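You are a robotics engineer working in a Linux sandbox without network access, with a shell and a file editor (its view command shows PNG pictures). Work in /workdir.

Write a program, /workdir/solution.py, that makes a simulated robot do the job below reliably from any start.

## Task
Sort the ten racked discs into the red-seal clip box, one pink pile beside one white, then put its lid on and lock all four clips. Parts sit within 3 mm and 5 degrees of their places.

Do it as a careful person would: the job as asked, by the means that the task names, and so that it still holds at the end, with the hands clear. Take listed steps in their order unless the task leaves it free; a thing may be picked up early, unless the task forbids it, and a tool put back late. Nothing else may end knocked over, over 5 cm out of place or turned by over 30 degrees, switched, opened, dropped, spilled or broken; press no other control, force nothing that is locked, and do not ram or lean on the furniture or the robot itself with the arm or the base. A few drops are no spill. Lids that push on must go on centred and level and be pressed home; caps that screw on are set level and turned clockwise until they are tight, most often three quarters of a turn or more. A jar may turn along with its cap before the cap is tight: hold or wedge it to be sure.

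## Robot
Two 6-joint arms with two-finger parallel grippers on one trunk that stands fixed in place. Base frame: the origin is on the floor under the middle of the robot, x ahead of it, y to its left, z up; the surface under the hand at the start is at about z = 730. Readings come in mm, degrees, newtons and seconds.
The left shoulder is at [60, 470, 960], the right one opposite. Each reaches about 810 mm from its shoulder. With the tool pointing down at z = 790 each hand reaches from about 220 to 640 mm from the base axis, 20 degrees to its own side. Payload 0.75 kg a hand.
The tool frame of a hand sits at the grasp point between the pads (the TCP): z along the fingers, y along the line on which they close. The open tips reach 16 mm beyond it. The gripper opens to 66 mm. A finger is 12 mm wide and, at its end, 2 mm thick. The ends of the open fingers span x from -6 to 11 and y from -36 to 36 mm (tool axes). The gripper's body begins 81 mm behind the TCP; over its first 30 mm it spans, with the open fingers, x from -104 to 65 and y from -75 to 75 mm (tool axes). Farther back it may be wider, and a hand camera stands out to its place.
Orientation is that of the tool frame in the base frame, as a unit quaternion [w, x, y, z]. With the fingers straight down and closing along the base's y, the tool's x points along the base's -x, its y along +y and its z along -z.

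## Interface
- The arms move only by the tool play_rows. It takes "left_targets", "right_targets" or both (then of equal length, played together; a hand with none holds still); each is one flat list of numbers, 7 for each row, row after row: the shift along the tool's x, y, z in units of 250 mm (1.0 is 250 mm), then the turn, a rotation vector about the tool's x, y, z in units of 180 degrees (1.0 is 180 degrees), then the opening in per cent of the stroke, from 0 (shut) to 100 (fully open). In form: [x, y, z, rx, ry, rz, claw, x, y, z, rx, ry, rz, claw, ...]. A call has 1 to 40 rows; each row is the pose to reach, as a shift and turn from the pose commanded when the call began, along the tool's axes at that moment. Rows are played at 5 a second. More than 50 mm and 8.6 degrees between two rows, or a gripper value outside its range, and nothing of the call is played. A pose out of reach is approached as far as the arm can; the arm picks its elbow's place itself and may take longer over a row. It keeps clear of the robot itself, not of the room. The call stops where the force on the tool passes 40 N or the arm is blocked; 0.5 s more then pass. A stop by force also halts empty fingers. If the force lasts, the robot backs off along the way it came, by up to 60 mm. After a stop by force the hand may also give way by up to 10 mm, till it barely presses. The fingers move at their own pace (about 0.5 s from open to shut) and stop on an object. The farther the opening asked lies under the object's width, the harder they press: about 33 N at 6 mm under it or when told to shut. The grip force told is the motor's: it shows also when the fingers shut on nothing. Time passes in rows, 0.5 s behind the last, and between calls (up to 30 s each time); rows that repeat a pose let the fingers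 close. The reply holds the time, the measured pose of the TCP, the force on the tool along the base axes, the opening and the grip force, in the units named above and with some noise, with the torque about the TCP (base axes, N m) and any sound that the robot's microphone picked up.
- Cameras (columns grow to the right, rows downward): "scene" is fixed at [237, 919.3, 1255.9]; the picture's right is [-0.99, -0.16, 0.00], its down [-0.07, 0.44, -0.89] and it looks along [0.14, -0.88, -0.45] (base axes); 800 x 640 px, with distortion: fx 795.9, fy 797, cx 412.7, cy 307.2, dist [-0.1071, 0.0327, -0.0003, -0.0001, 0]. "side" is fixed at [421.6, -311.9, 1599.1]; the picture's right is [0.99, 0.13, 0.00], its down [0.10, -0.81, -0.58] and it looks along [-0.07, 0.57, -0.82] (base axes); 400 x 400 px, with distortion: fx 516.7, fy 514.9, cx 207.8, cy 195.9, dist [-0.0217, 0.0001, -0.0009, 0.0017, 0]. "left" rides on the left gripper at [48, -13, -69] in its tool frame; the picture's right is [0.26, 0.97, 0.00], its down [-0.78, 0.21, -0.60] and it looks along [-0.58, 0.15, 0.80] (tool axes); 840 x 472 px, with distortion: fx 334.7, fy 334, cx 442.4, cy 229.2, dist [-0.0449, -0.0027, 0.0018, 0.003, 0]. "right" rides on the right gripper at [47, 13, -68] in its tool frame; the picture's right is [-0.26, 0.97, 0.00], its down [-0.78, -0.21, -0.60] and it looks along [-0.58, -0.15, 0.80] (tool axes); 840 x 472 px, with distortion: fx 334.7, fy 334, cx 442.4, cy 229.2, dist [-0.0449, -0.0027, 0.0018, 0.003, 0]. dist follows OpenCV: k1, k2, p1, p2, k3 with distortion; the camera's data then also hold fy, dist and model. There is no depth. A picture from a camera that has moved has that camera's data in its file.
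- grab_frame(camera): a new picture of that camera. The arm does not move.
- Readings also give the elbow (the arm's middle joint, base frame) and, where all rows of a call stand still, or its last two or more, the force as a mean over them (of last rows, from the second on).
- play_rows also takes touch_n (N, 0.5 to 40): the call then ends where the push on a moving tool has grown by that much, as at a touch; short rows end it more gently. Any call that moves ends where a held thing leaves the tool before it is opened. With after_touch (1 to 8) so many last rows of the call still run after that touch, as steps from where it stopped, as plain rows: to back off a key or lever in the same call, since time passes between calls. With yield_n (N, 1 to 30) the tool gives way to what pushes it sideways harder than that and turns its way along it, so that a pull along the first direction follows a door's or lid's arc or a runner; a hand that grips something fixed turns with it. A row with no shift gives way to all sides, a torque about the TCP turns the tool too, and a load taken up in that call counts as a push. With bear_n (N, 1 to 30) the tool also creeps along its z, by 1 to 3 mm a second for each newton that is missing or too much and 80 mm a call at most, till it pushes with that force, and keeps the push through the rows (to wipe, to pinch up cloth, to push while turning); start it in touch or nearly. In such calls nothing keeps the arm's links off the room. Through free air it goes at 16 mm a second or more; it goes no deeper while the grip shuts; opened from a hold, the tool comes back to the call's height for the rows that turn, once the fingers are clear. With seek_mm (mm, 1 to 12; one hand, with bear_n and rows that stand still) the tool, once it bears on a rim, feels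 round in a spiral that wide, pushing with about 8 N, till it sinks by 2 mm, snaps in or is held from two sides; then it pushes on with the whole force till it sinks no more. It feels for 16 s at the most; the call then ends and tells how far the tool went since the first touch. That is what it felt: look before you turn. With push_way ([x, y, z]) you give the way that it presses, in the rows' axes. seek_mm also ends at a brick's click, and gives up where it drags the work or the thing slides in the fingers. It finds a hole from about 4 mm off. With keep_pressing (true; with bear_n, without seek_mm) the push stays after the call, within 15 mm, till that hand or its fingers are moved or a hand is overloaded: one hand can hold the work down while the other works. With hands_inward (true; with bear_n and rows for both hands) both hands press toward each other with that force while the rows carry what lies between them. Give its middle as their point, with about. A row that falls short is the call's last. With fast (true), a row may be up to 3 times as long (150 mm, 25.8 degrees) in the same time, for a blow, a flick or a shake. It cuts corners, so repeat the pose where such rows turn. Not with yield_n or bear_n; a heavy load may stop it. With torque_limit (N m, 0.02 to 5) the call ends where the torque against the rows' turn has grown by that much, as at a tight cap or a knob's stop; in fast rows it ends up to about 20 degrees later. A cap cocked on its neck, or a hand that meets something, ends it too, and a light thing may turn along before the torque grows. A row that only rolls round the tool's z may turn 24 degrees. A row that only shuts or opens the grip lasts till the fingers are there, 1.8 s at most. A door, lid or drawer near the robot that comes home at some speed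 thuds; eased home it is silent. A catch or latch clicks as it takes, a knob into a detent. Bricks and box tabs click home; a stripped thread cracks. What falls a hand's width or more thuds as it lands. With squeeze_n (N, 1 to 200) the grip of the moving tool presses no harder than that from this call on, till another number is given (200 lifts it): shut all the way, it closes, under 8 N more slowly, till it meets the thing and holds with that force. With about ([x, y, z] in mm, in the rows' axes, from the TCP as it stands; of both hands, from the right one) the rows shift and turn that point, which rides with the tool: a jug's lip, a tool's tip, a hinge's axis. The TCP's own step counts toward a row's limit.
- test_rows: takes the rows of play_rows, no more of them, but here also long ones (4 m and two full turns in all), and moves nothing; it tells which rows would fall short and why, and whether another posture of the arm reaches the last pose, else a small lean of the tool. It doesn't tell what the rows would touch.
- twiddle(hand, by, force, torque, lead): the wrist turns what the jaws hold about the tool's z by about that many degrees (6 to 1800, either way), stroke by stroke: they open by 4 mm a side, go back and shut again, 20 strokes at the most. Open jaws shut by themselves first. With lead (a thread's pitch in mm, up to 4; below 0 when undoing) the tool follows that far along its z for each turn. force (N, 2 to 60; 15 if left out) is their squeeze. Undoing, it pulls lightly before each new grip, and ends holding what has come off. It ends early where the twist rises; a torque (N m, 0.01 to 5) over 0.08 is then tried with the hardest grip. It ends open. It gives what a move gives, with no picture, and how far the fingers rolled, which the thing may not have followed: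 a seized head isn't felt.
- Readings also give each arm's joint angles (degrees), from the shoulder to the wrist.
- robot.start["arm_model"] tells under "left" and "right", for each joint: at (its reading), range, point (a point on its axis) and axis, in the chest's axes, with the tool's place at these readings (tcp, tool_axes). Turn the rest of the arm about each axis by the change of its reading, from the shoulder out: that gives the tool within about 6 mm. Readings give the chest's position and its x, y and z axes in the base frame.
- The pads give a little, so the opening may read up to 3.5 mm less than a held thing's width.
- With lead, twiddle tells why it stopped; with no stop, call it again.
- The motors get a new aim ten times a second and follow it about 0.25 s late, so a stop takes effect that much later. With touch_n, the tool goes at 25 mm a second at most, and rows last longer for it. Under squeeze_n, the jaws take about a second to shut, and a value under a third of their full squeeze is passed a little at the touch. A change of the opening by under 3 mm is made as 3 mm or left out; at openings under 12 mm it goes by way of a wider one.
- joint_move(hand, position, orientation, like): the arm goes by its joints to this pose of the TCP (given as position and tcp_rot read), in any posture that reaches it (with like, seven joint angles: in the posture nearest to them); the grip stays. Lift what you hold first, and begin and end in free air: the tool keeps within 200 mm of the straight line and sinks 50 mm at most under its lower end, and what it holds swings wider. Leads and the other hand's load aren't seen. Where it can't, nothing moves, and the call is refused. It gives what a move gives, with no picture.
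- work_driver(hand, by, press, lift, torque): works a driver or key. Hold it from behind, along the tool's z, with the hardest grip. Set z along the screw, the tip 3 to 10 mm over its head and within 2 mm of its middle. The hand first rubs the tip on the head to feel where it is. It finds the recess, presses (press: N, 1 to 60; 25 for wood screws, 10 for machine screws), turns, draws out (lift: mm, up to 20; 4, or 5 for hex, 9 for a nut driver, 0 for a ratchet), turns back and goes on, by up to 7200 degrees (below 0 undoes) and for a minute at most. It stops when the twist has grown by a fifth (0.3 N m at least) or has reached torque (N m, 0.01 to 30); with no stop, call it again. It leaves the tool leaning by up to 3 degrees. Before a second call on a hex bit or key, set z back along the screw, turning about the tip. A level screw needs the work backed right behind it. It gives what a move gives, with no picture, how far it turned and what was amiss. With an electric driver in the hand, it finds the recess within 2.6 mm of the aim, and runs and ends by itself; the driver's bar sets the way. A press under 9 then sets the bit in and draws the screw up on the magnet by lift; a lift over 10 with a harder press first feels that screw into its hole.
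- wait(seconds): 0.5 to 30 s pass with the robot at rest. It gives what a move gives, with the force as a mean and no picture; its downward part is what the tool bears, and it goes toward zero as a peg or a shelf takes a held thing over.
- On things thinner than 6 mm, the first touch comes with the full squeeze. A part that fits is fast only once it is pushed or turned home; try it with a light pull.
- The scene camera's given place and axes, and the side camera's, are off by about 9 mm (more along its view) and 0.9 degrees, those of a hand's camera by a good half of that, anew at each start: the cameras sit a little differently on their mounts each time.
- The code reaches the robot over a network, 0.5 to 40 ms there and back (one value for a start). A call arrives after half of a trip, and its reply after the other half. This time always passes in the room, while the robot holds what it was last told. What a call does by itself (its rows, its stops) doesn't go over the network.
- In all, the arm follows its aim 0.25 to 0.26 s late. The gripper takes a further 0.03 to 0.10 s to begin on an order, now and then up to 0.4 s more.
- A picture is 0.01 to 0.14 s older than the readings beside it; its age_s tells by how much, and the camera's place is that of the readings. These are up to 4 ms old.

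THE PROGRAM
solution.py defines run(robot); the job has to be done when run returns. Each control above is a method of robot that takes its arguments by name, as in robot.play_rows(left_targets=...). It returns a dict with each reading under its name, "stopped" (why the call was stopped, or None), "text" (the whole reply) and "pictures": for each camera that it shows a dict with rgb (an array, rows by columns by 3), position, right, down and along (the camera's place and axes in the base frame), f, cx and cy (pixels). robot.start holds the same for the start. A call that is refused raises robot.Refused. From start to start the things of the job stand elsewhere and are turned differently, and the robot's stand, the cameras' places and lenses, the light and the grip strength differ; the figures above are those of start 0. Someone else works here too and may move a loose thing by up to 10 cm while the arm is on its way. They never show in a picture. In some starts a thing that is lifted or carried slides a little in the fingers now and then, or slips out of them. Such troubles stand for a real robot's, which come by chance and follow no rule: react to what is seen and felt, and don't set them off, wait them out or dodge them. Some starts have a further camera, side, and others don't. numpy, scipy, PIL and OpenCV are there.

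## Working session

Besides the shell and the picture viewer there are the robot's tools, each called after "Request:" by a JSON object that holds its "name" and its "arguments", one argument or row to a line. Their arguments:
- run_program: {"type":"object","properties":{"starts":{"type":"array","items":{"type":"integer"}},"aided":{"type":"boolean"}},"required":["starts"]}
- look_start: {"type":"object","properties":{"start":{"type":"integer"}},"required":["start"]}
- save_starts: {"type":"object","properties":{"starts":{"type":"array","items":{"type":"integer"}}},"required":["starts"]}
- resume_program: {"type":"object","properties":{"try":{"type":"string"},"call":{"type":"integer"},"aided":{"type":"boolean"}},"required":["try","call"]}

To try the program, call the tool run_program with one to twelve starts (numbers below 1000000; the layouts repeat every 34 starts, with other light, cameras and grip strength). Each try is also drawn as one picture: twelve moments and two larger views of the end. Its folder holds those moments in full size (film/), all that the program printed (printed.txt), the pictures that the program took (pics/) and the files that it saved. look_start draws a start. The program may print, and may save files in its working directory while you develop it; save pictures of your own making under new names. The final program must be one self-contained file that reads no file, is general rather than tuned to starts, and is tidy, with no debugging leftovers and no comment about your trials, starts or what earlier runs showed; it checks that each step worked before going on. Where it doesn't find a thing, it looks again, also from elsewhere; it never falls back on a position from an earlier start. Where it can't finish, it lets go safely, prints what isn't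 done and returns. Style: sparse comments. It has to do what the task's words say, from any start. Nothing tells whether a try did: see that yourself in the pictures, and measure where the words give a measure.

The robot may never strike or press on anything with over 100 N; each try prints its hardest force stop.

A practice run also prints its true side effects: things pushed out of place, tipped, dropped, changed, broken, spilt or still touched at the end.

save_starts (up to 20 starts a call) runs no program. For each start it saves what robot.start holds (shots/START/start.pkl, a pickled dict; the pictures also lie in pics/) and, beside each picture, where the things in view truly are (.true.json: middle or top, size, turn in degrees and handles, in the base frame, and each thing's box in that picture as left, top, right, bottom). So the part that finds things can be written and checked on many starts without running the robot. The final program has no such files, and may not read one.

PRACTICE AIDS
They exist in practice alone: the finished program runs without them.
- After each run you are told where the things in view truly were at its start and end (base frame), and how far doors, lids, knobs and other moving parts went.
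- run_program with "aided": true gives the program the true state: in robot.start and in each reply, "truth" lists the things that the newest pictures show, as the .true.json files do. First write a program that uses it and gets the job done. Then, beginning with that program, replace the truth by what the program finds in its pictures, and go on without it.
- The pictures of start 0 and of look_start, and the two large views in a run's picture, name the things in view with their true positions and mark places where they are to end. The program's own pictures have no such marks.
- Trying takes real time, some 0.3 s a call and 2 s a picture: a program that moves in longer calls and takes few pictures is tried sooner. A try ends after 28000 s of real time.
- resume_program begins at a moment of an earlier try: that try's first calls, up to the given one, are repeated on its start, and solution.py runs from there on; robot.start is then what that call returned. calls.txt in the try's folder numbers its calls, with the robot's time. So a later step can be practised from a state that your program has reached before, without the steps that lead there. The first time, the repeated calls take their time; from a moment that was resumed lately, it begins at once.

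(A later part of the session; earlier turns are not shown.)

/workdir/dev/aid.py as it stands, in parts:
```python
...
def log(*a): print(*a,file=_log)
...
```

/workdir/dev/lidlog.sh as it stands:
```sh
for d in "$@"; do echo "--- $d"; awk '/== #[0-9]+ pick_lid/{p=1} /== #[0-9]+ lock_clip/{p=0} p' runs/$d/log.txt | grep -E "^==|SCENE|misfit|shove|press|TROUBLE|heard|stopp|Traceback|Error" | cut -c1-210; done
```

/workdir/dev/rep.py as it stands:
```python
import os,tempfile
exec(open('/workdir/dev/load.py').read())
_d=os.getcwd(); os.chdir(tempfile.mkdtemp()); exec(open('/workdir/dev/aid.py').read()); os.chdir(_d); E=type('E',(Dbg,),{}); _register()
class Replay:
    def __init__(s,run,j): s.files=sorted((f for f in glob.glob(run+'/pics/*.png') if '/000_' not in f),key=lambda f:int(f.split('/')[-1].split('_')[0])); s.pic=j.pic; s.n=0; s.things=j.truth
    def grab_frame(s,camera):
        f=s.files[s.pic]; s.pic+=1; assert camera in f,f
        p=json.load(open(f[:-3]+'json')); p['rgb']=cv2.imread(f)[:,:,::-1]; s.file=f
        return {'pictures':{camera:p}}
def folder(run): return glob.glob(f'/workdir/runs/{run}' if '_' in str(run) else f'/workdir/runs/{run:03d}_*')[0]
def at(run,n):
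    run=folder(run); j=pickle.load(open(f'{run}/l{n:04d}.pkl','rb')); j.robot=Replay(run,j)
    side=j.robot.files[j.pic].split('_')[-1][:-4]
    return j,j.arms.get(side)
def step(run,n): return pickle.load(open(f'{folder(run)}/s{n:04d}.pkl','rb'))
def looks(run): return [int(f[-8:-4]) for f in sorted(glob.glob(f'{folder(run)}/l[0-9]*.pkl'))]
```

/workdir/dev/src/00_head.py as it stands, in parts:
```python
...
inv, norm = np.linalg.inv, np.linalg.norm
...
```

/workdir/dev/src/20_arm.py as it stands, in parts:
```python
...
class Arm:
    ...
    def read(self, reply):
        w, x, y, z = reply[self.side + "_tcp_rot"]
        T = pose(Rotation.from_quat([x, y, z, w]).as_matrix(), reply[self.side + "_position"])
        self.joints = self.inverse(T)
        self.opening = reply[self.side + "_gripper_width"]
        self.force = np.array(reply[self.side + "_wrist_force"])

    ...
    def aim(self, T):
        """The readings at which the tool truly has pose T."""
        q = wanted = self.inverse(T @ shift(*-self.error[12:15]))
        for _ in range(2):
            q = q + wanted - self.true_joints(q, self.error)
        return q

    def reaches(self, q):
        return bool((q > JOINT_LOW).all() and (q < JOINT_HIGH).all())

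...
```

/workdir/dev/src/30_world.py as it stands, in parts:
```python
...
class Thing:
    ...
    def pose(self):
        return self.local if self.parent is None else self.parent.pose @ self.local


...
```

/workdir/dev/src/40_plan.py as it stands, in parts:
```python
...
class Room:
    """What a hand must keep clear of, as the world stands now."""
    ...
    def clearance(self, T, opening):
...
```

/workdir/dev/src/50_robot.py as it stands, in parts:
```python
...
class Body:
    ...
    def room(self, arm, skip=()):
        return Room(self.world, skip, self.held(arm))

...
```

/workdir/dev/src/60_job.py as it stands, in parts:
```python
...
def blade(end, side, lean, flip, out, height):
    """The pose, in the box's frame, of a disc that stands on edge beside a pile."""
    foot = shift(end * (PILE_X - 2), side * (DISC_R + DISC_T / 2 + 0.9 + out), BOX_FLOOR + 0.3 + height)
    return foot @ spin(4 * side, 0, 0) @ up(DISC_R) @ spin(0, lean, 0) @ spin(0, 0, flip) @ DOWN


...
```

```bash
cd /workdir; for s in 156 163; do echo "--- $s"; grep -E "true piles|square|SKIP" runs/096_start$s/log.txt | tail -8 | cut -c1-230;  awk '/square 1 1/{p=1} /== #[0-9]+ pick_lid/{p=0} p' runs/096_start$s/log.txt | grep -oE "inbox.*|square.*" | tr '\n' ';' | cut -c1-900; echo; done; dev/lidlog.sh 096_start163
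```

```text
--- 156
  true piles [-36.3   0.7   3. ] [-35.    2.5   5. ] [-36.3   0.7   6. ] [35.7  1.4  3. ] [34.7  1.6  5. ] [35.8  2.4  6. ] [35.7  1.4  7. ] [35.5  0.5  9. ]
  true piles [-36.3   0.7   3. ] [-35.    2.5   5. ] [-36.3   0.7   6. ] [35.7  1.4  3. ] [34.7  1.6  4. ] [35.8  2.4  6. ] [35.7  1.4  7. ] [35.5  0.5  9. ] [35.7  1.4 10. ]
  square 1 1
  square -1 1
  square -1 -1
  square 1 -1
  true piles [-35.   -3.6   3. ] [-34.7  -1.6   5. ] [-34.7  -1.6   6. ] [35.5  0.5  3. ] [35.5  0.5  4. ] [35.5  0.5  6. ] [35.5  0.5  7. ] [35.4 -0.5  9. ] [35.4 -0.5 10. ] [ 33.5 -37.7  37. ]T94
  true piles [-35.   -3.6   3. ] [-34.7  -1.6   5. ] [-34.7  -1.6   6. ] [-35.5  -0.5   7. ] [35.5  0.5  3. ] [35.4 -0.5  4. ] [35.5  0.5  6. ] [35.5  0.5  7. ] [35.5  0.5  9. ] [35.5  0.5 10. ]
square 1 1;inbox[ 32.7  40.3 107.3] err[ 0.  -0.1 -0.7];inbox[33.7 38.6 56. ] err[ 0.1 -0.6 -1. ];inbox[32.8 37.8 38.6] err[ 0.4 -0.7 -1.4];square -1 1;inbox[-33.1  39.  107.2] err[ 0.3  0.3 -1.8];inbox[-32.6  38.5  58.3] err[-0.2 -0.1 -1.7];inbox[-33.4  38.2  38.8] err[-0.1 -0.5 -1.2];square -1 -1;inbox[-32.4 -37.9 108.6] err[ 0.   0.5 -0.4];inbox[-32.6 -36.   55. ] err[ 0.4  0.3 -1. ];inbox[-34.  -39.7  40.1] err[ 0.7  0.4 -0.9];square 1 -1;inbox[ 33.7 -38.2 108.1] err[-0.8 -0.3 -0.9];inbox[ 32.  -37.5  57.1] err[-0.5  0.1 -0.9];inbox[ 33.5 -37.8  36.7] err[ 0.  -0.1 -0.3];inbox[-44.4   0.4 117.3] err[ 0.1  0.4 -1.7];inbox[-54.4   0.8  62.5] err[ 0.1  0.3 -0.5];inbox[-57.4  -0.7  43.6] err[ 0.4  0.2 -1.4];

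--- 163
  true piles [-35.5  -0.5   3. ] [-35.7  -1.4   5. ] [-35.5  -0.5   6. ] [-35.4   0.5   7. ] [36.5  0.3  3. ] [35.5  0.5  5. ] [36.5  0.3  6. ] [34.7 -4.5  7. ] [35.4 -0.5  9. ]
  square 1 1
  square -1 1
  square -1 -1
  square 1 -1
  SKIPPED
  true piles [-35.5  -0.5   3. ] [-35.7  -1.4   5. ] [-35.5  -0.5   6. ] [-35.5  -0.5   7. ] [-32.3 -37.4  40. ]T86 [36.3 -0.7  3. ] [35.4 -0.5  5. ] [36.5  0.3  6. ] [34.6 -5.5  7. ] [36.3 -0.7  9. ]
  true piles [-35.2   1.5   3. ] [-35.4   0.5   5. ] [-35.2   1.5   6. ] [-35.    2.5   7. ] [35.7  1.4  3. ] [35.7  1.4  4. ] [35.7  1.4  6. ] [34.9 -3.5  7. ] [35.5  0.5  9. ] [36.5  0.3 10. ]
square 1 1;inbox[ 35.   36.7 106.9] err[-1.2 -0.1 -1.1];inbox[31.9 40.4 55. ] err[-0.8 -0.  -1. ];inbox[32.6 37.9 38.6] err[-0.8 -0.4 -0.4];square -1 1;inbox[-35.9  40.5 106.2] err[-0.9 -0.4 -0.8];inbox[-32.9  38.5  59.2] err[-0.5 -0.  -0.8];inbox[-33.4  37.1  38.7] err[ 0.1 -0.6 -0.3];square -1 -1;inbox[-35.2 -39.4 102. ] err[ 0.5  0.5 -1. ];inbox[-32.9 -39.5  61.9] err[-0.3 -0.1 -1.1];inbox[-32.3 -37.2  39.9] err[-0.1  0.3 -0.1];square 1 -1;inbox[ 37.    1.4 112. ] err[ 0.2 -0.9 -1. ];inbox[47.1 -1.  65.6] err[-0.4 -0.6 -0.4];inbox[48.6  0.9 40.4] err[-0.2 -0.5 -0.6];

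--- 096_start163
== #517 pick_lid t=629 wall=690,57,0.5,s13 
== #537 lay_lid t=657 wall=690,57,0.5,s13 
  SCENE err[0.1 0.1 2.7] yaw-0.9 tilt1.4 T2 -> err[0.3 0.1 2. ] yaw-0.5 tilt1.4 T2 75 90 True
== #553 seat_lid t=675 wall=690,57,0.5,s13 
  misfit 3.7 [ 3.7  0.5  1.  -2.2] true off[0.3 2.  2. ] yaw1.0 T2 box[380.0, 79.0] -81.0
  shove
  misfit 3.4 [ 3.4  0.4  2.5 -0.5] true off[0.3 2.  2. ] yaw1.0 T2 box[381.0, 78.0] -81.0
  shove
  misfit 3.5 [ 3.5  0.4  2.2 -0.9] true off[-0.8  1.1  2. ] yaw1.0 T2 box[381.0, 78.0] -81.0
  shove
  misfit 3.3 [ 3.3  0.3  2.2 -0.7] true off[0.2 1.  2. ] yaw1.0 T2 box[382.0, 77.0] -81.0
  shove
  misfit 3.1 [ 3.1  0.5  2.1 -0.5] true off[-0.8  1.1  2. ] yaw1.0 T2 box[382.0, 77.0] -81.0
TROUBLE the lid is not seated
== #615 pick_lid t=759 wall=690,56,0.5,s13 
== #634 lay_lid t=780 wall=690,56,0.5,s13 
  SCENE err[0.7 0.4 0.3] yaw-0.6 tilt0.7 T1 -> err[0.6 0.3 0.2] yaw-0.7 tilt0.6 T1 83 89 True
== #649 seat_lid t=797 wall=690,56,0.5,s13 
  misfit 6.2 [ 6.2  2.9  1.  -2.3] true off[1.2 1.9 3. ] yaw1.0 T2 box[379.0, 76.0] -83.0
  shove
  misfit 3.5 [ 3.5  0.2  2.7 -0.5] true off[-0.9  1.1  2. ] yaw0.0 T2 box[379.0, 76.0] -83.0
  shove
  misfit 0.6 [ 0.5 -0.4  0.6 -0.3] true off[0.1 1.  0. ] yaw1.0 T0 box[380.0, 75.0] -83.0
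  shove
   #695 play_rows None ['heard: snap']
  misfit 0.3 [0.3 0.2 0.3 0.1] true off[0. 0. 0.] yaw1.0 T0 box[380.0, 76.0] -83.0
```

```bash
cd /workdir; for d in runs/089_* runs/096_*; do echo "$(basename $d) $(grep -B999999 -m1 pick_lid $d/log.txt | grep -E '^  plan|true piles' | awk '/plan/{c=substr($2,1,1)} /true piles/{if(!/T[89][0-9]/)printf c}') $(grep 'true piles' $d/log.txt | tail -1 | grep -oE '[0-9]+\. *\](T[0-9]+)?' | tr -d '. ]' | tr '\n' ' ')"; done; python3 - <<'E'
exec(open('/workdir/dev/rep.py').read())
L=open('/workdir/runs/096_start163/log.txt').read()
n=[int(x) for x in re.findall(r'== #(\d+) lay_disc',L)][-2]
j=step('096_start163',n); w=j.world; arm=w.disc.parent; room=Room(w); print(arm.side)
for end,side in ((1,-1),(1,1)):
  for lean in range(-40,41,10):
    o=[]
    for flip in (0,180):
        Ts=[w.box.pose@blade(end,side,lean,flip,out,h)@inv(w.disc.local) for out,h in ((4,70),(4,2),(0,0))]
        o.append(f'{[arm.reaches(arm.aim(T)) for T in Ts].count(True)} {min(room.clearance(T,2) for T in Ts):.1f} q{arm.aim(Ts[0]).round()}')
    if side==-1: print(end,side,lean,o)
E
sed -n '/^def choose/,/^def lifted/p' dev/src/40_plan.py | head -30
```

```text
089_start109 wppwwppppw 3 5 6 7 3 4 6 7 9 10 
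089_start114 wppwpwpppw 3 5 6 7 3 4 6 7 9 10 
089_start128 pwpwwppppw 3 5 6 7 3 4 6 7 9 10 
089_start131 wpppwwwppppppww 3 5T179 6T1 8T1 3 4 6 7 9 10 
089_start132 pwpwwpwpppp 3 5 6 7 3 4 6 7 9 10 
089_start147 wpwpppwwpp 3 5 6 7 3 4 6 7 9 10 
089_start87 pwppwpppw 3 5 6 9T177 3 4 6 7 9 10 
089_start96 ppwwpwpppw 3 5 6 7 3 4 6 7 9 10 
096_start152 pwppwwpppw 3 5 6 7 3 4 6 7 9 10 
096_start153 pwpwppwppw 3 4 6T1 9T4 3 4 6 7 9 10 
096_start154 wpppwwwppppppw 3 5 6 7 3 4 6 7 9 10 
096_start155 wpwppwpppw 3 4 6 7 3 5T1 6T1 8T1 9T1 11T179 
096_start156 pwpwwppppw 3 5 6 7 3 4 6 7 9 10 
096_start157 pwpwwppppw 3 4 6 7 3 4 6 7 9 10 
096_start158 wppwpwpppw 3 5 6 9T2 3 4 6 7 9 10 
096_start159 ppwwppppw 3 5 6 7 3 4 6 7 9 10 
096_start160 pwpwwppppw 3 5 6 7 3 4 6 7 9 10 
096_start161 pwpwppwppw 3 5 6 9T177 3 4 6 7 9 10 
096_start162 ppwwpwppp 3 5 6 7 3 4 6 7 9 10 
096_start163 pwppwppwwp 3 5 6 7 3 4 6 7 9 10 
right
1 -1 -40 ['3 0.2 q[ 49.  65.  39.  39.  52. -65.]', '3 -0.9 q[ 48.  64.  41.  40.  51. 112.]']
1 -1 -30 ['2 1.6 q[ 51.  72.  21.  24.  65. -51.]', '3 1.1 q[ 51.  70.  26.  25.  63. 127.]']
1 -1 -20 ['0 2.9 q[ 54.  81.  -0.  15.  83. -43.]', '0 2.8 q[ 53.  81.  -0.  15.  83. 136.]']
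1 -1 -10 ['0 4.0 q[ 56.  81.  -0.   7.  90. -40.]', '0 3.9 q[ 56.  81.  -0.   7.  91. 139.]']
1 -1 0 ['0 4.8 q[ 59.  81.  -0.   0.  98. -38.]', '0 4.7 q[ 58.  81.  -0.   1.  98. 141.]']
1 -1 10 ['0 4.0 q[ 61.  82.  -0.  -6. 105. -37.]', '0 3.9 q[ 60.  81.  -0.  -6. 106. 142.]']
1 -1 20 ['0 2.9 q[ 63.  83.  -0. -12. 112. -37.]', '0 2.8 q[ 62.  83.  -0. -12. 113. 143.]']
1 -1 30 ['0 1.2 q[ 64.  84.  -0. -18. 119. -38.]', '0 1.5 q[ 64.  84.  -0. -18. 120. 142.]']
1 -1 40 ['0 -0.8 q[ 65.  86.  -0. -25. 126. -39.]', '0 0.1 q[ 65.  86.  -0. -25. 126. 140.]']
def choose(arm, room, options, opening, need=2.0, ample=10.0):
    """The best of (cost, poses, plan) options that the arm reaches with room to spare: (cost, plan) or None."""
    ranked = []
    for cost, poses, plan in options:
        postures = []
        for T in poses:
            postures.append(arm.aim(T))
            if not arm.reaches(postures[-1]):
                break
        else:
            if abs(np.diff(postures, axis=0)).max(initial=0) < 60:
                cost += max(strain(arm, q) for q in postures) + arm.whim * RNG.random()
                ranked.append((cost, poses, plan))
    best = None
    for cost, poses, plan in sorted(ranked, key=lambda option: option[0]):
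        if best and cost >= best[0]:
            break
        clearance = np.inf
        for T, width in zip(poses, np.broadcast_to(opening, len(poses))):
            clearance = min(clearance, room.clearance(T, width))
            if clearance < need:
                break
        cost += 10 * max(ample - clearance, 0) / (ample - need)
        if clearance >= need and (best is None or cost < best[0]):
            best = cost, plan
    return best


def joint_path(arm, a, b, step=36.0):
    middle = arm.forward((a + b) / 2)
```

```bash
cd /workdir && wc -l dev/src/*.py && cat dev/src/60_job.py
```

```text
  119 dev/src/00_head.py
  309 dev/src/10_vision.py
  131 dev/src/20_arm.py
  359 dev/src/30_world.py
  159 dev/src/40_plan.py
  158 dev/src/50_robot.py
  816 dev/src/60_job.py
 2051 total


# ------------------------------------------------------------------- grips

BITE = 18.0
PICKING, LOOSE, LOWERING, PINCHING = 20.0, 9.0, 28.0, 26.0
FLAP_ARC = ((12, -12), (9.5, -14), (7, -15.5), (5, -16.5), (3, -17.5), (1, -18))
LEANING = np.array([2.2, 1.2, 0.8, 2.0, 0.01, 1.5])
CLIP_TRIES = 4
SURVEY = (("left", 430, 230), ("left", 440, 60), ("left", 360, 20), ("left", 360, 200),
          ("right", 430, -70), ("right", 400, 50))
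SLIDES = sorted(grid((-37, -30, -22, -12, -5, 0, 5, 12, 22, 30, 37), (-18, 0, 18), (0,)), key=norm)[1:]
PICKS = list(itertools.product((0, 180), range(-70, 71, 10)))
CORNERS = grid((-1, 1), (-1, 1))
PILE_END = {"pink": 0, "white": 180}


def disc_grip(D, flip, lean):
    return D @ spin(0, 0, flip) @ spin(0, lean, 0) @ up(DISC_R - BITE) @ DOWN @ shift(*-TIP)


def leaning(pile, way, tilt):
    """The frame at the top of a disc that stands on the pile's edge, by the end wall if way is 0.

    Its z runs down the disc, and its y out of the upper face.
    """
    return pile @ spin(0, 0, way) @ shift(DISC_R - 0.8, 0, 0) @ spin(0, -tilt, 0) @ up(2 * DISC_R) @ spin(0, 0, -90) @ DOWN


def disc_release(pile, height, way, tilt, flip):
    return leaning(pile @ shift(-1.5 - 0.15 * height, 0, height), way, tilt) @ up(DISC_R - 2.5) @ spin(0, 0, flip)


def blade(end, side, lean, flip, out, height):
    """The pose, in the box's frame, of a disc that stands on edge beside a pile."""
    foot = shift(end * (PILE_X - 2), side * (DISC_R + DISC_T / 2 + 0.9 + out), BOX_FLOOR + 0.3 + height)
    return foot @ spin(4 * side, 0, 0) @ up(DISC_R) @ spin(0, lean, 0) @ spin(0, 0, flip) @ DOWN


def letting_down(pile, slope, way, tilt, flip, opening=LOWERING, bite=8):
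    """The tool's pose at which the disc's top rests on the lower finger at this slope."""
    top = pose(leaning(pile, way, tilt)[:3, :3], leaning(pile, way, 90 - slope)[:3, 3])
    return top @ shift(0, opening / 2 + 1, bite) @ spin(0, 0, flip) @ shift(*-TIP)


def lid_grip(end, side, flip, lean):
    """A pinch across a corner of the lid's ridge, in the lid's frame, with the outer finger the lower."""
    corner = level(72.8 * end, 45.3 * side, 4.8 * abs(np.sin(np.radians(lean))) - 2.0, np.degrees(np.arctan2(side, end)))
    return corner @ spin(0, 7, 0) @ spin(0, 0, flip) @ DOWN @ spin(0, lean, 0) @ shift(*-TIP)


def perched(corner):
    """The lid just over the box and a little short of its seat, so that this corner falls outside the flange."""
    return shift(*2 * corner, 6) @ spin(-0.8 * corner[1], 0.6 * corner[0], 0)


def shoving(corner, flip, roll, lean, depth):
    """The pose, in the lid's frame, at which the shut fingers have pushed a corner inward by this depth."""
    touch = level(*corner * (LID - 4.3), -2.5, np.degrees(np.arctan2(corner[1], corner[0])))
    return touch @ shift(4.5 - depth, 0, 0) @ spin(0, roll, 0) @ spin(0, 0, flip) @ DOWN @ spin(0, lean, 0) @ shift(*-TIP)


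def straddle(k, outer, inner, along, flip, lean):
    """The tool's pose in the lid's frame, and its opening, with one tip on the lid and one on flap k.

    The tips' places are measured outward from the flap's hinge.
    """
    out, down = outer[0] - inner, -2 - outer[1]
    middle = shift(HINGE[k % 2] + inner + out / 2, along, -2 - down / 2)
    roll = spin(0, np.degrees(np.arctan2(down, out)), 0) @ up(4.8 * abs(np.sin(np.radians(lean))))
    tool = spin(0, 0, flip) @ DOWN @ spin(0, lean, 0) @ shift(*-TIP)
    return spin(0, 0, 90 * k) @ middle @ roll @ tool, np.hypot(out, down)


# --------------------------------------------------------------------- job

class Job(Body):
    """The job as a series of steps, each chosen from the state that the last one left."""

    def __init__(self, robot):
        super().__init__(robot)
        self.uncalibrated = list(self.arms.values())
        self.counts = {"pink": 0, "white": 0}
        self.astray = []
        self.open_clips = {0, 1, 2, 3}
        self.tries = [0] * 4
        self.squared = self.lid_laid = self.lid_on = self.inspected = False
        self.last = self.arms["left"]

    def next_step(self):
        world = self.world
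        if self.uncalibrated:
            return self.calibrate
        if self.lost:
            return self.survey
        if isinstance(world.disc.parent, Arm):
            return self.lay_disc
        if world.racked:
            return self.next_disc
        if isinstance(world.lid.parent, Arm):
            return self.lay_lid
        if not self.lid_on:
            return self.seat_lid if self.lid_laid or self.snaps else self.pick_lid
        if any(self.tries[k] < CLIP_TRIES for k in self.open_clips):
            return self.lock_clip
        return None if self.inspected else self.inspect

    def progress(self):
        return sum(self.counts.values()) + self.lid_on - len(self.open_clips)

    def work(self):
        best, idle, troubles = self.progress(), 0, 0
        while self.next_step() and idle < 24 and troubles < 9:
            try:
                self.next_step()()
            except Trouble as trouble:
                print("Trying again:", trouble)
                troubles += 1
                self.withdraw()
            idle += 1
            if self.progress() > best:
                best, idle, troubles = self.progress(), 0, 0
            for arm in self.arms.values():
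                arm.whim = 3.0 * troubles
        self.finish()

    def finish(self):
        for arm in sorted(self.arms.values(), key=lambda arm: not self.held(arm)):
            for step in (self.set_down, self.park):
                with contextlib.suppress(Trouble):
                    step(arm)
        missing = 2 * len(SLOTS) - sum(self.counts.values())
        if missing:
            print(f"Not done: {missing} of the discs are not on their piles.")
        for colour in self.astray:
            print(f"Perhaps not done: the {colour} pile was not seen lying in its place.")
        if not self.lid_on:
            print("Not done: the lid is not on the box.")
        if self.open_clips:
            print(f"Not done: {len(self.open_clips)} of the clips are not locked.")

    def set_down(self, arm):
        """Lowers what the hand still holds to a free spot on the table and lets it go."""
        held, options = self.held(arm), []
        if not held:
            return
        for x, y, yaw, flip in grid(range(260, 561, 60), range(-300, 481, 60), range(0, 360, 90), (0, 180)):
            spot = level(x, y, TABLE, yaw)
            T = (spot @ up(10) if held.kind == "lid" else disc_release(spot, 2, 0, 40, flip)) @ inv(held.local)
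            options.append((0, [T, up(70) @ T], T))
        best = choose(arm, self.room(arm), options, PINCHING, need=1, ample=2)
        if not best:
            raise Trouble("there is no free spot on the table")
        self.travel(arm, up(70) @ best[1])
        self.straight(arm, best[1], step=6)
        self.grip(arm, PINCHING)
        self.world.place(held, held.pose)
        self.rise(arm, 70)

    def withdraw(self):
        world = self.world
        for arm in self.arms.values():
            if arm.pose[2, 3] < 950:
                with contextlib.suppress(Trouble):
                    self.rise(arm, 50, step=10)
        if not isinstance(world.disc.parent, Arm):
            world.drop_disc()

    # Finding things

    def calibrate(self):
        """Finds how a hand's camera sits, from its own fingers against the wall."""
        arm = self.uncalibrated[0]
        best = 0, arm.given_mount
        for y, tilt, roll in ((300, 35, 0), (200, 45, 30), (380, 25, -30)):
            self.go(arm, shift(380, y * np.sign(arm.shoulder[1]), 1050) @ DOWN @ spin(0, -tilt, 0) @ spin(0, 0, roll))
            shots = []
            for opening in (22, 44, 66):
                self.grip(arm, opening, 4)
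                shots.append((View(arm.side, self.robot.grab_frame(camera=arm.side)["pictures"][arm.side]), arm.opening))
            mount, share = fit_mount(shots, arm.given_mount)
            best = max(best, (share, mount), key=lambda fit: fit[0])
            if share > 0.92:
                break
        self.world.place(self.world.cameras[arm.side], best[1], parent=arm)
        self.uncalibrated.remove(arm)

    def look(self, arm):
        """Takes a picture, and seeks what is no longer in its place. Returns the things seen."""
        world, view = self.world, self.picture(arm.side)
        held = self.held(arm)
        if held:
            world.doubt(held, 0.03 * SLIDING[held.kind])
        seen = world.update(view)
        if held is world.lid and held not in seen and world.follow_slide(view, held):
            seen.append(held)
        if held is world.disc and world.box in seen:
            self.watch_disc()
        for thing in (world.lid, *world.racks, world.box):
            if thing.parent is None and thing.tracked:
                if thing not in seen and self.seek(view, thing):
                    seen.append(thing)
                thing.misses = 0 if thing in seen else thing.misses + (thing.visible >= 40)
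        world.read_colours(view, seen)
        self.view = view
        return seen

    def watch_disc(self):
        """The hand sees its disc edge on, so it takes the scene camera to show a slide in the fingers."""
        world, T = self.world, self.world.disc.pose
        if abs(unit(world.cameras["scene"].pose[:3, 3] - T[:3, 3]) @ T[:3, 1]) > 0.25:
            view = self.picture("scene")
            if len(world.update(view, world.loose)) >= 2:
                world.follow_slide(view, world.disc)

    def seek(self, view, thing):
        """Looks for a thing near its last place and, in a survey, all over the table."""
        world = self.world
        if thing.local is None:
            return (thing is world.lid or world.lid.local is not None) and world.find(view, thing)
        if self.lost and thing is world.lid and not self.lid_on and world.block_pose is not None:
            found = world.find(view, thing, heights=TABLE + np.array([LID_ON_TABLE, LID_ON_BLOCK, LID_ON_BOX]))
            if found and thing.height > TABLE + BOX[2]:
                self.cover_box(thing.pose)
            return found
        if (thing.visible >= 50 or self.lost) and world.find(view, thing, thing.pose):
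            return True
        return self.lost and thing.misses >= 2 and world.find(view, thing)

    def viewpoint(self, arm, target, distance, R, opening, tried=()):
        """A free pose, turned about as by R, from which the hand's camera looks down on the target."""
        world, options = self.world, []
        aside = -0.6 * np.sign(world.lid.local[1, 3]) if world.lid.parent is arm else 0
        for tilt, yaw in itertools.product(grid(*[(-30, -15, 0, 15, 30)] * 2, (0,)), range(0, 360, 30)):
            T = sighting(turn(tilt) @ turn(yaw * Z) @ R, world.cameras[arm.side].local, target, distance, aside)
            slant = np.degrees(np.arccos(np.clip(-T[2, 2], -1, 1)))
            cost = norm(tilt) / 10 + min(yaw, 360 - yaw) / 10 + max(slant - 15, 0) / 4
            options.append((cost + 15 * sum(gap(T, old)[1] < 45 for old in tried), [T], T))
        best = choose(arm, self.room(arm), options, max(arm.opening, opening or 0), need=8, ample=20)

    def survey(self):
        """Looks over the whole table with both hands."""
        world, seen = self.world, set()
        wanted = {world.box, world.lid, *(disc.rack for disc in world.racked)}
        for distance, yaw in ((420, 0), (360, 30), (450, -30)):
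            for side, x, y in SURVEY:
                arm = self.arms[side]
                opening = None if self.held(arm) else STROKE
                T = self.viewpoint(arm, (x, y, TABLE), distance, turn(yaw * Z) @ DOWN[:3, :3], opening)
                if T is not None:
                    self.travel(arm, T, opening)
                    now = self.look(arm)
                    seen.update(now)
                    if world.block_pose is None and world.lid in now:
                        world.find_wall(self.view)
            if all(thing in seen and thing.misses < 2 for thing in wanted if thing.parent is None and thing.tracked):
                break
        else:
            raise Trouble("not everything was found on the table")
        self.lost = False
        if world.block_pose is None:
            world.block_pose = world.lid.pose @ up(-LID_ON_BLOCK)
            if not world.wall_score:
                world.place(world.wall, shift(world.lid.pose[0, 3] + 75, 0, TABLE))

    def sight(self, arm, thing, R, opening=None):
        """Looks at a thing from above with the tool turned about as by R; if need be, from other places."""
        tried = []
        for distance in (220, 290, 360, 260):
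            target = thing.pose[:3, 3] + (BOX[2] if thing is self.world.box else 0) * Z
            T = self.viewpoint(arm, target, distance, R, opening, tried)
            if T is not None:
                tried.append(T)
                self.travel(arm, T, opening)
                seen = self.look(arm)
                if thing in seen and thing.count >= 35:
                    return seen
        self.lost = True
        raise Trouble(f"the {thing.kind} is not where it was")

    def arrive(self, arm, goal, thing, opening=None, sign=None):
        """Travels to goal(), over a thing, and makes sure that the thing, or a sign of it, is still there."""
        aimed = goal()
        self.travel(arm, aimed, opening)
        if (sign or thing) not in self.look(arm):
            self.sight(arm, thing, aimed[:3, :3])
            if gap(aimed, goal())[0] < 15:
                self.travel(arm, goal())
                self.look(arm)
        if gap(aimed, goal())[0] >= 15:
            raise Trouble(f"the {thing.kind} has moved")

    def approach(self, arm, goal, heights, wanted=()):
        """Comes down to goal(0) in stages, and corrects the aim from a picture at each."""
        for height in heights:
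            self.straight(arm, goal(height), step=10)
            self.nudge(arm, goal(height), within=1.2, tries=2)
            aimed, seen = goal(height), self.look(arm)
            count, visible = (sum(thing.count for thing in wanted), sum(thing.visible for thing in wanted))
            if not set(wanted) & set(seen) and count < 0.8 * visible:
                raise Trouble(f"the {wanted[0].kind} was lost from sight")
            if gap(aimed, goal(height))[0] > 8:
                raise Trouble("the aim has shifted")
        self.nudge(arm, goal(heights[-1]))

    # Making room

    def best_arm(self, room, options, opening, thing):
        """The arm that is best placed for one of the options, and that option's plan."""
        choices = [(best[0] + 4 * (arm is not self.last), arm, best[1])
                   for arm in self.arms.values() if (best := choose(arm, room, options, opening))]
< truncated lines 322-520 >
...C_T / 2) @ spin(90, 0, 0)
        self.grip(arm, LOOSE, 2)
        self.counts[colour] += 1
        world.place(world.disc, inv(world.box.pose) @ leaning(pile, way, 90 - slopes[-1]) @ up(DISC_R), LEANING, world.box)
        with contextlib.suppress(Trouble):
            # The fingers open wide only once they are away from the end wall.
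            self.straight(arm, letting_down(pile, slopes[0], way, tilt, flip, LOOSE, 14) @ aside, step=6, rest=0)
            self.straight(arm, *[letting_down(pile, slope, way, tilt, flip) @ aside for slope in slopes[1:]],
                          step=6, opening=LOWERING)
            self.steer_disc(arm, pile @ spin(0, 0, way))
        world.drop_disc()
        world.place(world.piles[colour], top, (3, 0.2, 3, 0.2, 0.01, 0.2), world.box)
        back = arm.pose @ up(-14)
        self.straight(arm, back, step=5, rest=0)
        self.straight(arm, lifted(arm, back, 60, 0.15 * arm.stretched), step=20)
        self.check_piles(arm, R)

    def square_pile(self, arm, end, side):
        """With the last disc as a blade, pushes back in line whatever juts out from one side of a pile."""
        world = self.world

        def at(plan, out, height):
            return world.box.pose @ blade(end, side, *plan, out, height) @ inv(world.disc.local)

        options = [(abs(plan[0]) / 5, [at(plan, 4, 70), at(plan, 4, 2), at(plan, 0, 0)], plan)
                   for plan in itertools.product(range(-30, 31, 10), (0, 180))]
        best = choose(arm, Room(world), options, 2, need=1.5, ample=4)
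        if not best:
            return

        def goal(height=70):
            return at(best[1], 4, height)

        self.arrive(arm, goal, world.box)
        self.approach(arm, goal, (20, 2), [world.box, *world.piles.values()])
        self.straight(arm, at(best[1], 1.5, 0.5), step=2, rest=2)
        self.nudge(arm, at(best[1], 0, 0), within=0.4, tries=2)
        self.straight(arm, goal(3), step=3, rest=0)
        self.straight(arm, goal(), step=14)
        for pile in world.piles.values():
            world.doubt(pile, (1, 0, 1, 0, 0, 0))

    def check_piles(self, arm, R):
        """Looks into the box, from several sides if need be, and notes the piles that are not in their places."""
        world = self.world
        self.astray = [colour for colour, count in self.counts.items() if count]
        for yaw in (0, 50, -50):
            self.sight(arm, world.box, turn(yaw * Z) @ R, STROKE)
            self.astray = [c for c in self.astray if world.piles[c].count < 10 or world.piles[c].share < 0.35]
            if not self.astray:
                return

    def steer_disc(self, arm, pile):
        """Rolls a disc that leans on the finger along the end wall, till it is over the middle of its pile."""
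        world = self.world
        pile = inv(world.box.pose) @ pile
        for _ in range(3):
            if arm.stretched or world.disc not in self.look(arm):
                return
            frame = world.box.pose @ pile
            disc, finger = ((inv(frame) @ T)[1, 3] for T in (world.disc.pose, arm.pose @ shift(*TIP)))
            move = np.clip(-2 * disc, 2 * (disc - finger - 6), 2 * (disc - finger + 6))
            if abs(disc) < 0.7 or move * disc > -0.5:
                return
            self.straight(arm, shift(*move * frame[:3, 1]) @ arm.pose, step=2, rest=2)
            world.place(world.disc, shift(*move / 2 * pile[:3, 1]) @ world.disc.local, 0.6 * LEANING, world.box)

    # Lid

    def lid_seat(self, half_turn):
        return self.world.box.pose @ spin(0, 0, half_turn) @ up(LID_ON_BOX)

    def lid_heights(self):
        """How far each of the lid's corners lies above its seat."""
        return apply(self.world.lid.pose, np.c_[CORNERS * (LID - 5), np.zeros(4)])[:, 2] - TABLE - LID_ON_BOX

    def plan_seating(self, arm, room, held):
        corner, options = np.sign(apply(inv(held), TIP)[:2]), []
        for half_turn in (0, 180):
            T = self.lid_seat(half_turn) @ perched(corner) @ inv(held)
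            options.append((0, [T, up(45) @ T], (half_turn, corner)))
        return choose(arm, room, options, PINCHING)

    def plan_lid(self, arm):
        world, options = self.world, []
        rooms = Room(world, [world.lid, world.box]), Room(world, [world.lid])
        for plan in itertools.product((1, -1), (1, -1), (90, -90), range(-30, 31, 10)):
            grip = lid_grip(*plan)
            cost = abs(plan[3]) / 3 + 8 * (inv(grip)[1, 3] * arm.given_mount[1, 3] > 0)
            G = world.lid.pose @ grip
            pick = choose(arm, rooms[int(world.lid.height < TABLE + BOX[2])], [(cost, [G, up(50) @ G], 0)], PINCHING)
            lay = pick and self.plan_seating(arm, rooms[0], inv(grip))
            if lay:
                options.append((pick[0] + lay[0], arm, plan))
        return options

    def pick_lid(self):
        world = self.world
        options = [option for arm in self.arms.values() for option in self.plan_lid(arm)]
        if not options:
            raise Trouble("no arm reaches both the lid and the box")
        _, arm, plan = min(options, key=lambda option: option[0])
        self.last = arm

        def goal(height=50):
            return up(height) @ world.lid.pose @ lid_grip(*plan)

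        self.arrive(arm, goal, world.lid, PINCHING)
        self.approach(arm, goal, (24, 9), [world.lid])
        for height in (5, 2, 0):
            self.nudge(arm, goal(height), within=0.3, tries=1)
        self.send(arm, [arm.command] * 6, [23, 20, 17, 0, 0, 0])
        if self.snaps or not 8 < arm.opening < 20:
            self.grip(arm, PINCHING)
            raise Trouble("the lid has snapped on" if self.snaps else "the fingers missed the lid's ridge")
        if world.lid.height == TABLE + LID_ON_BLOCK:
            world.block_pose = world.lid.pose @ up(-LID_ON_BLOCK)
        self.lid_slides(arm)
        world.box.tracked = True
        self.rise(arm, 15, step=4, rest=0)
        self.rise(arm, 40, step=10, rest=2)
        self.look(arm)

    def lid_slides(self, arm):
        """The lid is in the fingers, and may have turned about the pinch."""
        world = self.world
        local = inv(arm.pose) @ world.lid.pose
        world.place(world.lid, local, (0.3,) * 6, arm)
        A = adjoint(shift(*-TIP) @ local)
        world.cover[world.block[world.lid], world.block[world.lid]] += A @ np.diag(np.square((1.5, 0.8, 0.6, 4, 4, 3))) @ A.T

    def lay_lid(self):
        world = self.world
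        arm = world.lid.parent
        best = self.plan_seating(arm, Room(world, [world.box]), world.lid.local)
        if not best:
            raise Trouble("the box is out of the arm's reach")
        half_turn, corner = best[1]

        def goal(height):
            return up(height) @ self.lid_seat(half_turn) @ perched(corner) @ inv(world.lid.local)

        before = world.box.pose
        for yaw in (0, 40, -40, 80):
            seen = self.sight(arm, world.box, turn(yaw * Z) @ goal(0)[:3, :3])
            if world.lid in seen and world.lid.share > 0.85:
                break
            world.doubt(world.lid, 0.5 * SLIDING["lid"])
        if gap(before, world.box.pose)[0] > 10:
            raise Trouble("the box has moved")
        self.travel(arm, goal(40))
        self.look(arm)
        world.update(self.picture("scene"), world.loose)
        self.approach(arm, goal, (12,))
        with contextlib.suppress(Trouble):
            for height in (4, 0):
                self.nudge(arm, goal(height), within=0.4, tries=1)
        self.grip(arm, PINCHING - 2)
        self.cover_box(self.lid_seat(half_turn) @ shift(*2 * corner, 1))
        self.rise(arm, 40, step=8)

    def cover_box(self, T):
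        """Notes that the lid lies on the box at about this pose, and hides it."""
        world = self.world
        self.lid_laid = True
        world.place(world.lid, T, (3, 3, 3, 2, 2, 2))
        world.doubt(world.box, 4 * RESTING)
        world.lid.height = TABLE + LID_ON_BOX
        for thing in (world.box, *world.piles.values()):
            thing.tracked = False

    def seat_lid(self):
        """Shoves the lid on till it lies low and level, and presses it till it snaps home."""
        world = self.world
        for attempt in range(5):
            for yaw in (0, 60):
                self.sight(self.last, world.lid, turn(yaw * Z) @ self.last.pose[:3, :3], STROKE)
            misfit = abs(self.lid_heights()).max()
            if self.snaps or misfit > 14 or attempt == 4:
                break
            try:
                if attempt % 2 and misfit < 2.4:
                    self.press_on(world.lid, 0 * Z)
                else:
                    self.shove_lid()
            except Trouble as trouble:
                print("Trying again:", trouble)
                self.withdraw()
            world.doubt(world.lid, (3, 3, 2, 1, 1, 2))
        self.lid_laid = self.lid_on = misfit < (7 if self.snaps else 1)
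        if not self.lid_on:
            self.snaps = 0
            raise Trouble("the lid is not seated")
        self.cover_box(world.lid.pose)
        world.place(world.lid, self.lid_level(), RESTING)
        world.place(world.box, up(-LID_ON_BOX), parent=world.lid)

    def lid_level(self):
        T = self.world.lid.pose
        return level(*T[:2, 3], TABLE + LID_ON_BOX, heading(T))

    def shove_lid(self):
        """A lid that rests on the flange hangs beside it at its lowest corner; pushed from there, it drops all round."""
        world, heights, options = self.world, self.lid_heights(), []
        for i, *plan in itertools.product(np.argsort(heights)[:2], (90, -90), (0, 15, 30), range(-30, 31, 15)):
            first, last = (self.lid_level() @ shoving(CORNERS[i], *plan, depth) for depth in (-4, 6))
            cost = 15 * (heights[i] - heights.min()) + abs(plan[1] - 15) / 8 + abs(plan[2]) / 8
            options.append((cost, [up(45) @ first, first, last], (CORNERS[i], *plan)))
        arm, plan = self.best_arm(Room(world, [world.lid, world.box]), options, 0, world.lid)

        def goal(height=45, depth=-4):
            return up(height) @ self.lid_level() @ shoving(*plan, depth)

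        self.arrive(arm, goal, world.lid, 0)
        self.approach(arm, goal, (14,), [world.lid])
        self.straight(arm, goal(0), step=5)
        self.straight(arm, goal(0, 6), step=2, rest=2)
        self.straight(arm, goal(3, 1), step=5, rest=0)
        self.rise(arm, 45, step=12)
        world.lid.local = world.lid.local @ shift(*-3 * plan[0], 0)

    # Clips

    def plan_clips(self):
        """Ways to lock the open clips, as (cost, arm, clip, plan). Only a first try may come close to the robot's base."""
        world, choices = self.world, []
        L, (roomy, tight) = world.lid.pose, (Room(world, [world.lid, world.box], pressing=p) for p in (True, False))
        for arm, k in itertools.product(self.arms.values(), (k for k in self.open_clips if self.tries[k] < CLIP_TRIES)):
            spread, options = FLAP_HALF[k % 2] - 22, []
            for plan in itertools.product((-48, -38), (0, -spread, spread), (90, -90), range(-40, 41, 10)):
                first, last = (straddle(k, outer, *plan)[0] for outer in (FLAP_ARC[0], FLAP_ARC[-1]))
                cost = (48 + plan[0]) / 10 + abs(plan[1]) / 8 + abs(plan[3]) / 5
                options.append((cost, [L @ last @ up(-45), L @ last, L @ first, up(45) @ L @ first], plan))
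            for cost, room in ((20 * self.tries[k], roomy), (20, tight))[:1 if self.tries[k] else 2]:
                if best := choose(arm, room, options, (50, 50, 62, 62)):
                    choices.append((best[0] + cost + 4 * (arm is not self.last), arm, k, best[1]))
                    break
        return choices

    def squeeze_flap(self, arm, k, plan):
        """One finger holds the lid down while the other folds the flap and squeezes it. Returns whether it clicked.

        The tips come on and off the lid briskly: while they merely graze it, the box may jump under the piles.
        """
        L, clicks = self.world.lid.pose, self.clicks
        outward = (L @ spin(0, 0, 90 * k))[:3, 0]

        def stage(outer, inner, press, height=0):
            grip, width = straddle(k, outer, inner, *plan[1:])
            return arm.bearing(up(height) @ L @ grip, -press * (Z + (12 - outer[0]) / 90 * outward)), width

        stages = [stage(FLAP_ARC[0], plan[0], press, height) for press, height in ((0, 16), (0, 7), (14, 0), (18, 0))]
        commands, widths = zip(*stages, *(stage(outer, plan[0], 20) for outer in FLAP_ARC[1:]))
        with contextlib.suppress(Trouble):
            self.push(arm, commands + commands[-1:] * 2, [*widths, *widths[-1] - np.array([3, 6])])
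            for depth, press in ((20, 22), (21.5, 24), (22.5, 25)):
                if self.clicks == clicks:
                    inner = 2 - np.sqrt(max(arm.opening, 32) ** 2 - (depth - 2) ** 2)
                    command = stage((2, -depth), inner, press)[0]
                    self.push(arm, [(arm.command + command) / 2] + [command] * 2, [arm.opening - 6.5] * 3)
        with contextlib.suppress(Trouble):
            self.push(arm, [arm.command], [max(arm.opening - 1.2, arm.asked)])
        return self.clicks > clicks

    def lock_clip(self):
        world, choices = self.world, self.plan_clips()
        if not choices:
            return self.press_on(world.lid, self.least_move(world.lid, self.plan_clips))
        _, arm, k, plan = min(choices, key=lambda choice: choice[0])
        self.last = arm
        grip, width = straddle(k, FLAP_ARC[0], *plan)

        def goal(height=45):
            return up(height) @ world.lid.pose @ grip

        self.arrive(arm, goal, world.lid, width)
        self.approach(arm, goal, (24,), [world.lid])
        self.tries[k] += 1
        self.inspected = False
        world.doubt(world.lid, 4 * RESTING)
        if self.squeeze_flap(arm, k, plan):
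            self.open_clips.remove(k)
        self.lift_off(arm, [arm.pose @ up(-back) for back in (10, 25, 45)])
        self.look(arm)
        if k in self.open_clips:
            raise Trouble("a clip did not click")

    def inspect(self):
        """Looks down on the box to see that no flap has sprung open again."""
        world, arm, hazes = self.world, self.last, {k: [] for k in range(4)}
        for yaw in (0, 60, -60, 120, -120):
            self.sight(arm, world.lid, turn(yaw * Z) @ DOWN[:3, :3], STROKE)
            for k, seen in hazes.items():
                haze = flap_haze(self.view, world.lid.pose, k, world.wall.pose)
                seen += [] if haze is None else [haze]
            if min(map(len, hazes.values())) >= 2:
                break
        for k, seen in hazes.items():
            if sum(haze > 0.18 for haze in seen) >= max(2, len(seen) / 2):
                self.open_clips.add(k)
                self.tries[k] = max(self.tries[k], CLIP_TRIES - 2)
        self.inspected = True


def run(robot):
    Job(robot).work()
```

```bash
cd /workdir && cat dev/src/00_head.py && cat dev/mk.sh && cat dev/sub.py
```

```text
"""Sort the racked discs into the clip box, put its lid on and lock the clips.

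Lengths are in mm, angles in degrees, poses are 4 x 4 matrices.
"""
import contextlib
import itertools

import cv2
import numpy as np
from scipy.linalg import block_diag
from scipy.ndimage import maximum_filter1d
from scipy.spatial import ConvexHull, distance_matrix
from scipy.spatial.transform import Rotation

inv, norm = np.linalg.inv, np.linalg.norm
X, Y, Z = np.eye(3)
RNG = np.random.default_rng(0)
SIDES = ("left", "right")
TABLE, TABLE_EDGE = 730.0, 250.0
BENCH_EDGE, BENCH_TOP, PRESSED = 185.0, 835.0, 25.0

DISC_R, DISC_T, DISC_PITCH = 35.0, 1.2, 1.5
SLOTS = (-72.0, -36.0, 0.0, 36.0, 72.0)
RACK = np.array([41.2, 90.3, 27.5])
DISC_IN_RACK = 45.0
BOX = np.array([79.5, 52.0, 60.0])
BOX_FLOOR = 2.2
PILE_X = 35.3
# The lid's frame lies in the plane of its seal.
LID = np.array([82.5, 55.0])
LID_ON_TABLE, LID_ON_BLOCK, LID_ON_BOX = 7.5, 48.25, 63.6
BLOCK = np.array([45.0, 25.0, 45.0])
HINGE = np.array([83.0, 54.4])
FLAP_HALF, FLAP_LENGTH = (28.7, 52.5), 21.0


class Trouble(Exception):
    """A step could not be done."""


# ---------------------------------------------------------------- geometry

def turn(v):
    return Rotation.from_rotvec(np.radians(v)).as_matrix()


def rotvec(R):
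    return Rotation.from_matrix(R[:3, :3]).as_rotvec(degrees=True)


def pose(R=np.eye(3), p=(0, 0, 0)):
    T = np.eye(4)
    T[:3, :3], T[:3, 3] = R, p
    return T


def shift(x, y, z):
    return pose(p=(x, y, z))


def up(height):
    return shift(0, 0, height)


def spin(x, y, z):
    return pose(turn((x, y, z)))


def twist(v):
    return pose(turn(v[3:]), v[:3])


def untwist(T):
    return np.r_[T[:3, 3], rotvec(T)]


def apply(T, P):
    return np.asarray(P, float) @ T[:3, :3].T + T[:3, 3]


def unit(v):
    return v / (norm(v, axis=-1, keepdims=True) + 1e-12)


def heading(T):
    return np.degrees(np.arctan2(T[1, 0], T[0, 0]))


def level(x, y, z, yaw):
    return pose(turn((0, 0, yaw)), (x, y, z))


def adjoint(T):
    """Turns a small motion of a frame into that of a frame which sits at T in it."""
    back, A = T[:3, :3].T, np.zeros((6, 6))
    A[:3, :3] = A[3:, 3:] = back
    A[:3, 3:] = back @ np.radians(np.cross(np.eye(3), T[:3, 3])).T
    return A


def blend(A, B, t):
    R = A[:3, :3] @ turn(t * rotvec(inv(A) @ B))
    return pose(R, A[:3, 3] + t * (B[:3, 3] - A[:3, 3]))


def gap(A, B):
    return norm(A[:3, 3] - B[:3, 3]), norm(rotvec(inv(A) @ B))


def grid(*axes):
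    return np.stack(np.meshgrid(*axes, indexing="ij"), -1).reshape(-1, len(axes)).astype(float)


def circle(radius, count):
    a = np.radians((np.arange(count) + 0.5) * 360 / count)
    return radius * np.c_[np.cos(a), 0 * a, np.sin(a)]


DOWN = spin(0, 180, 0)
#!/bin/bash
cd /workdir; cat dev/src/*.py dev/aid.py dev/clipaid.py dev/$1.py > solution.py
def sub(p,*pairs):
    import glob
    p=glob.glob('/workdir/dev/src/'+p+'*')[0] if p[0].isdigit() else '/workdir/dev/'+p
    s=open(p).read()
    for a,b in pairs:
        assert a in s,(p,a)
        s=s.replace(a,b)
    open(p,'w').write(s)
def between(p,a,b,new):
    import glob
    p=glob.glob('/workdir/dev/src/'+p+'*')[0] if p[0].isdigit() else '/workdir/dev/'+p
    s=open(p).read(); i=s.index(a); j=s.index(b,i) if b else len(s)
    open(p,'w').write(s[:i]+new+s[j:])
```

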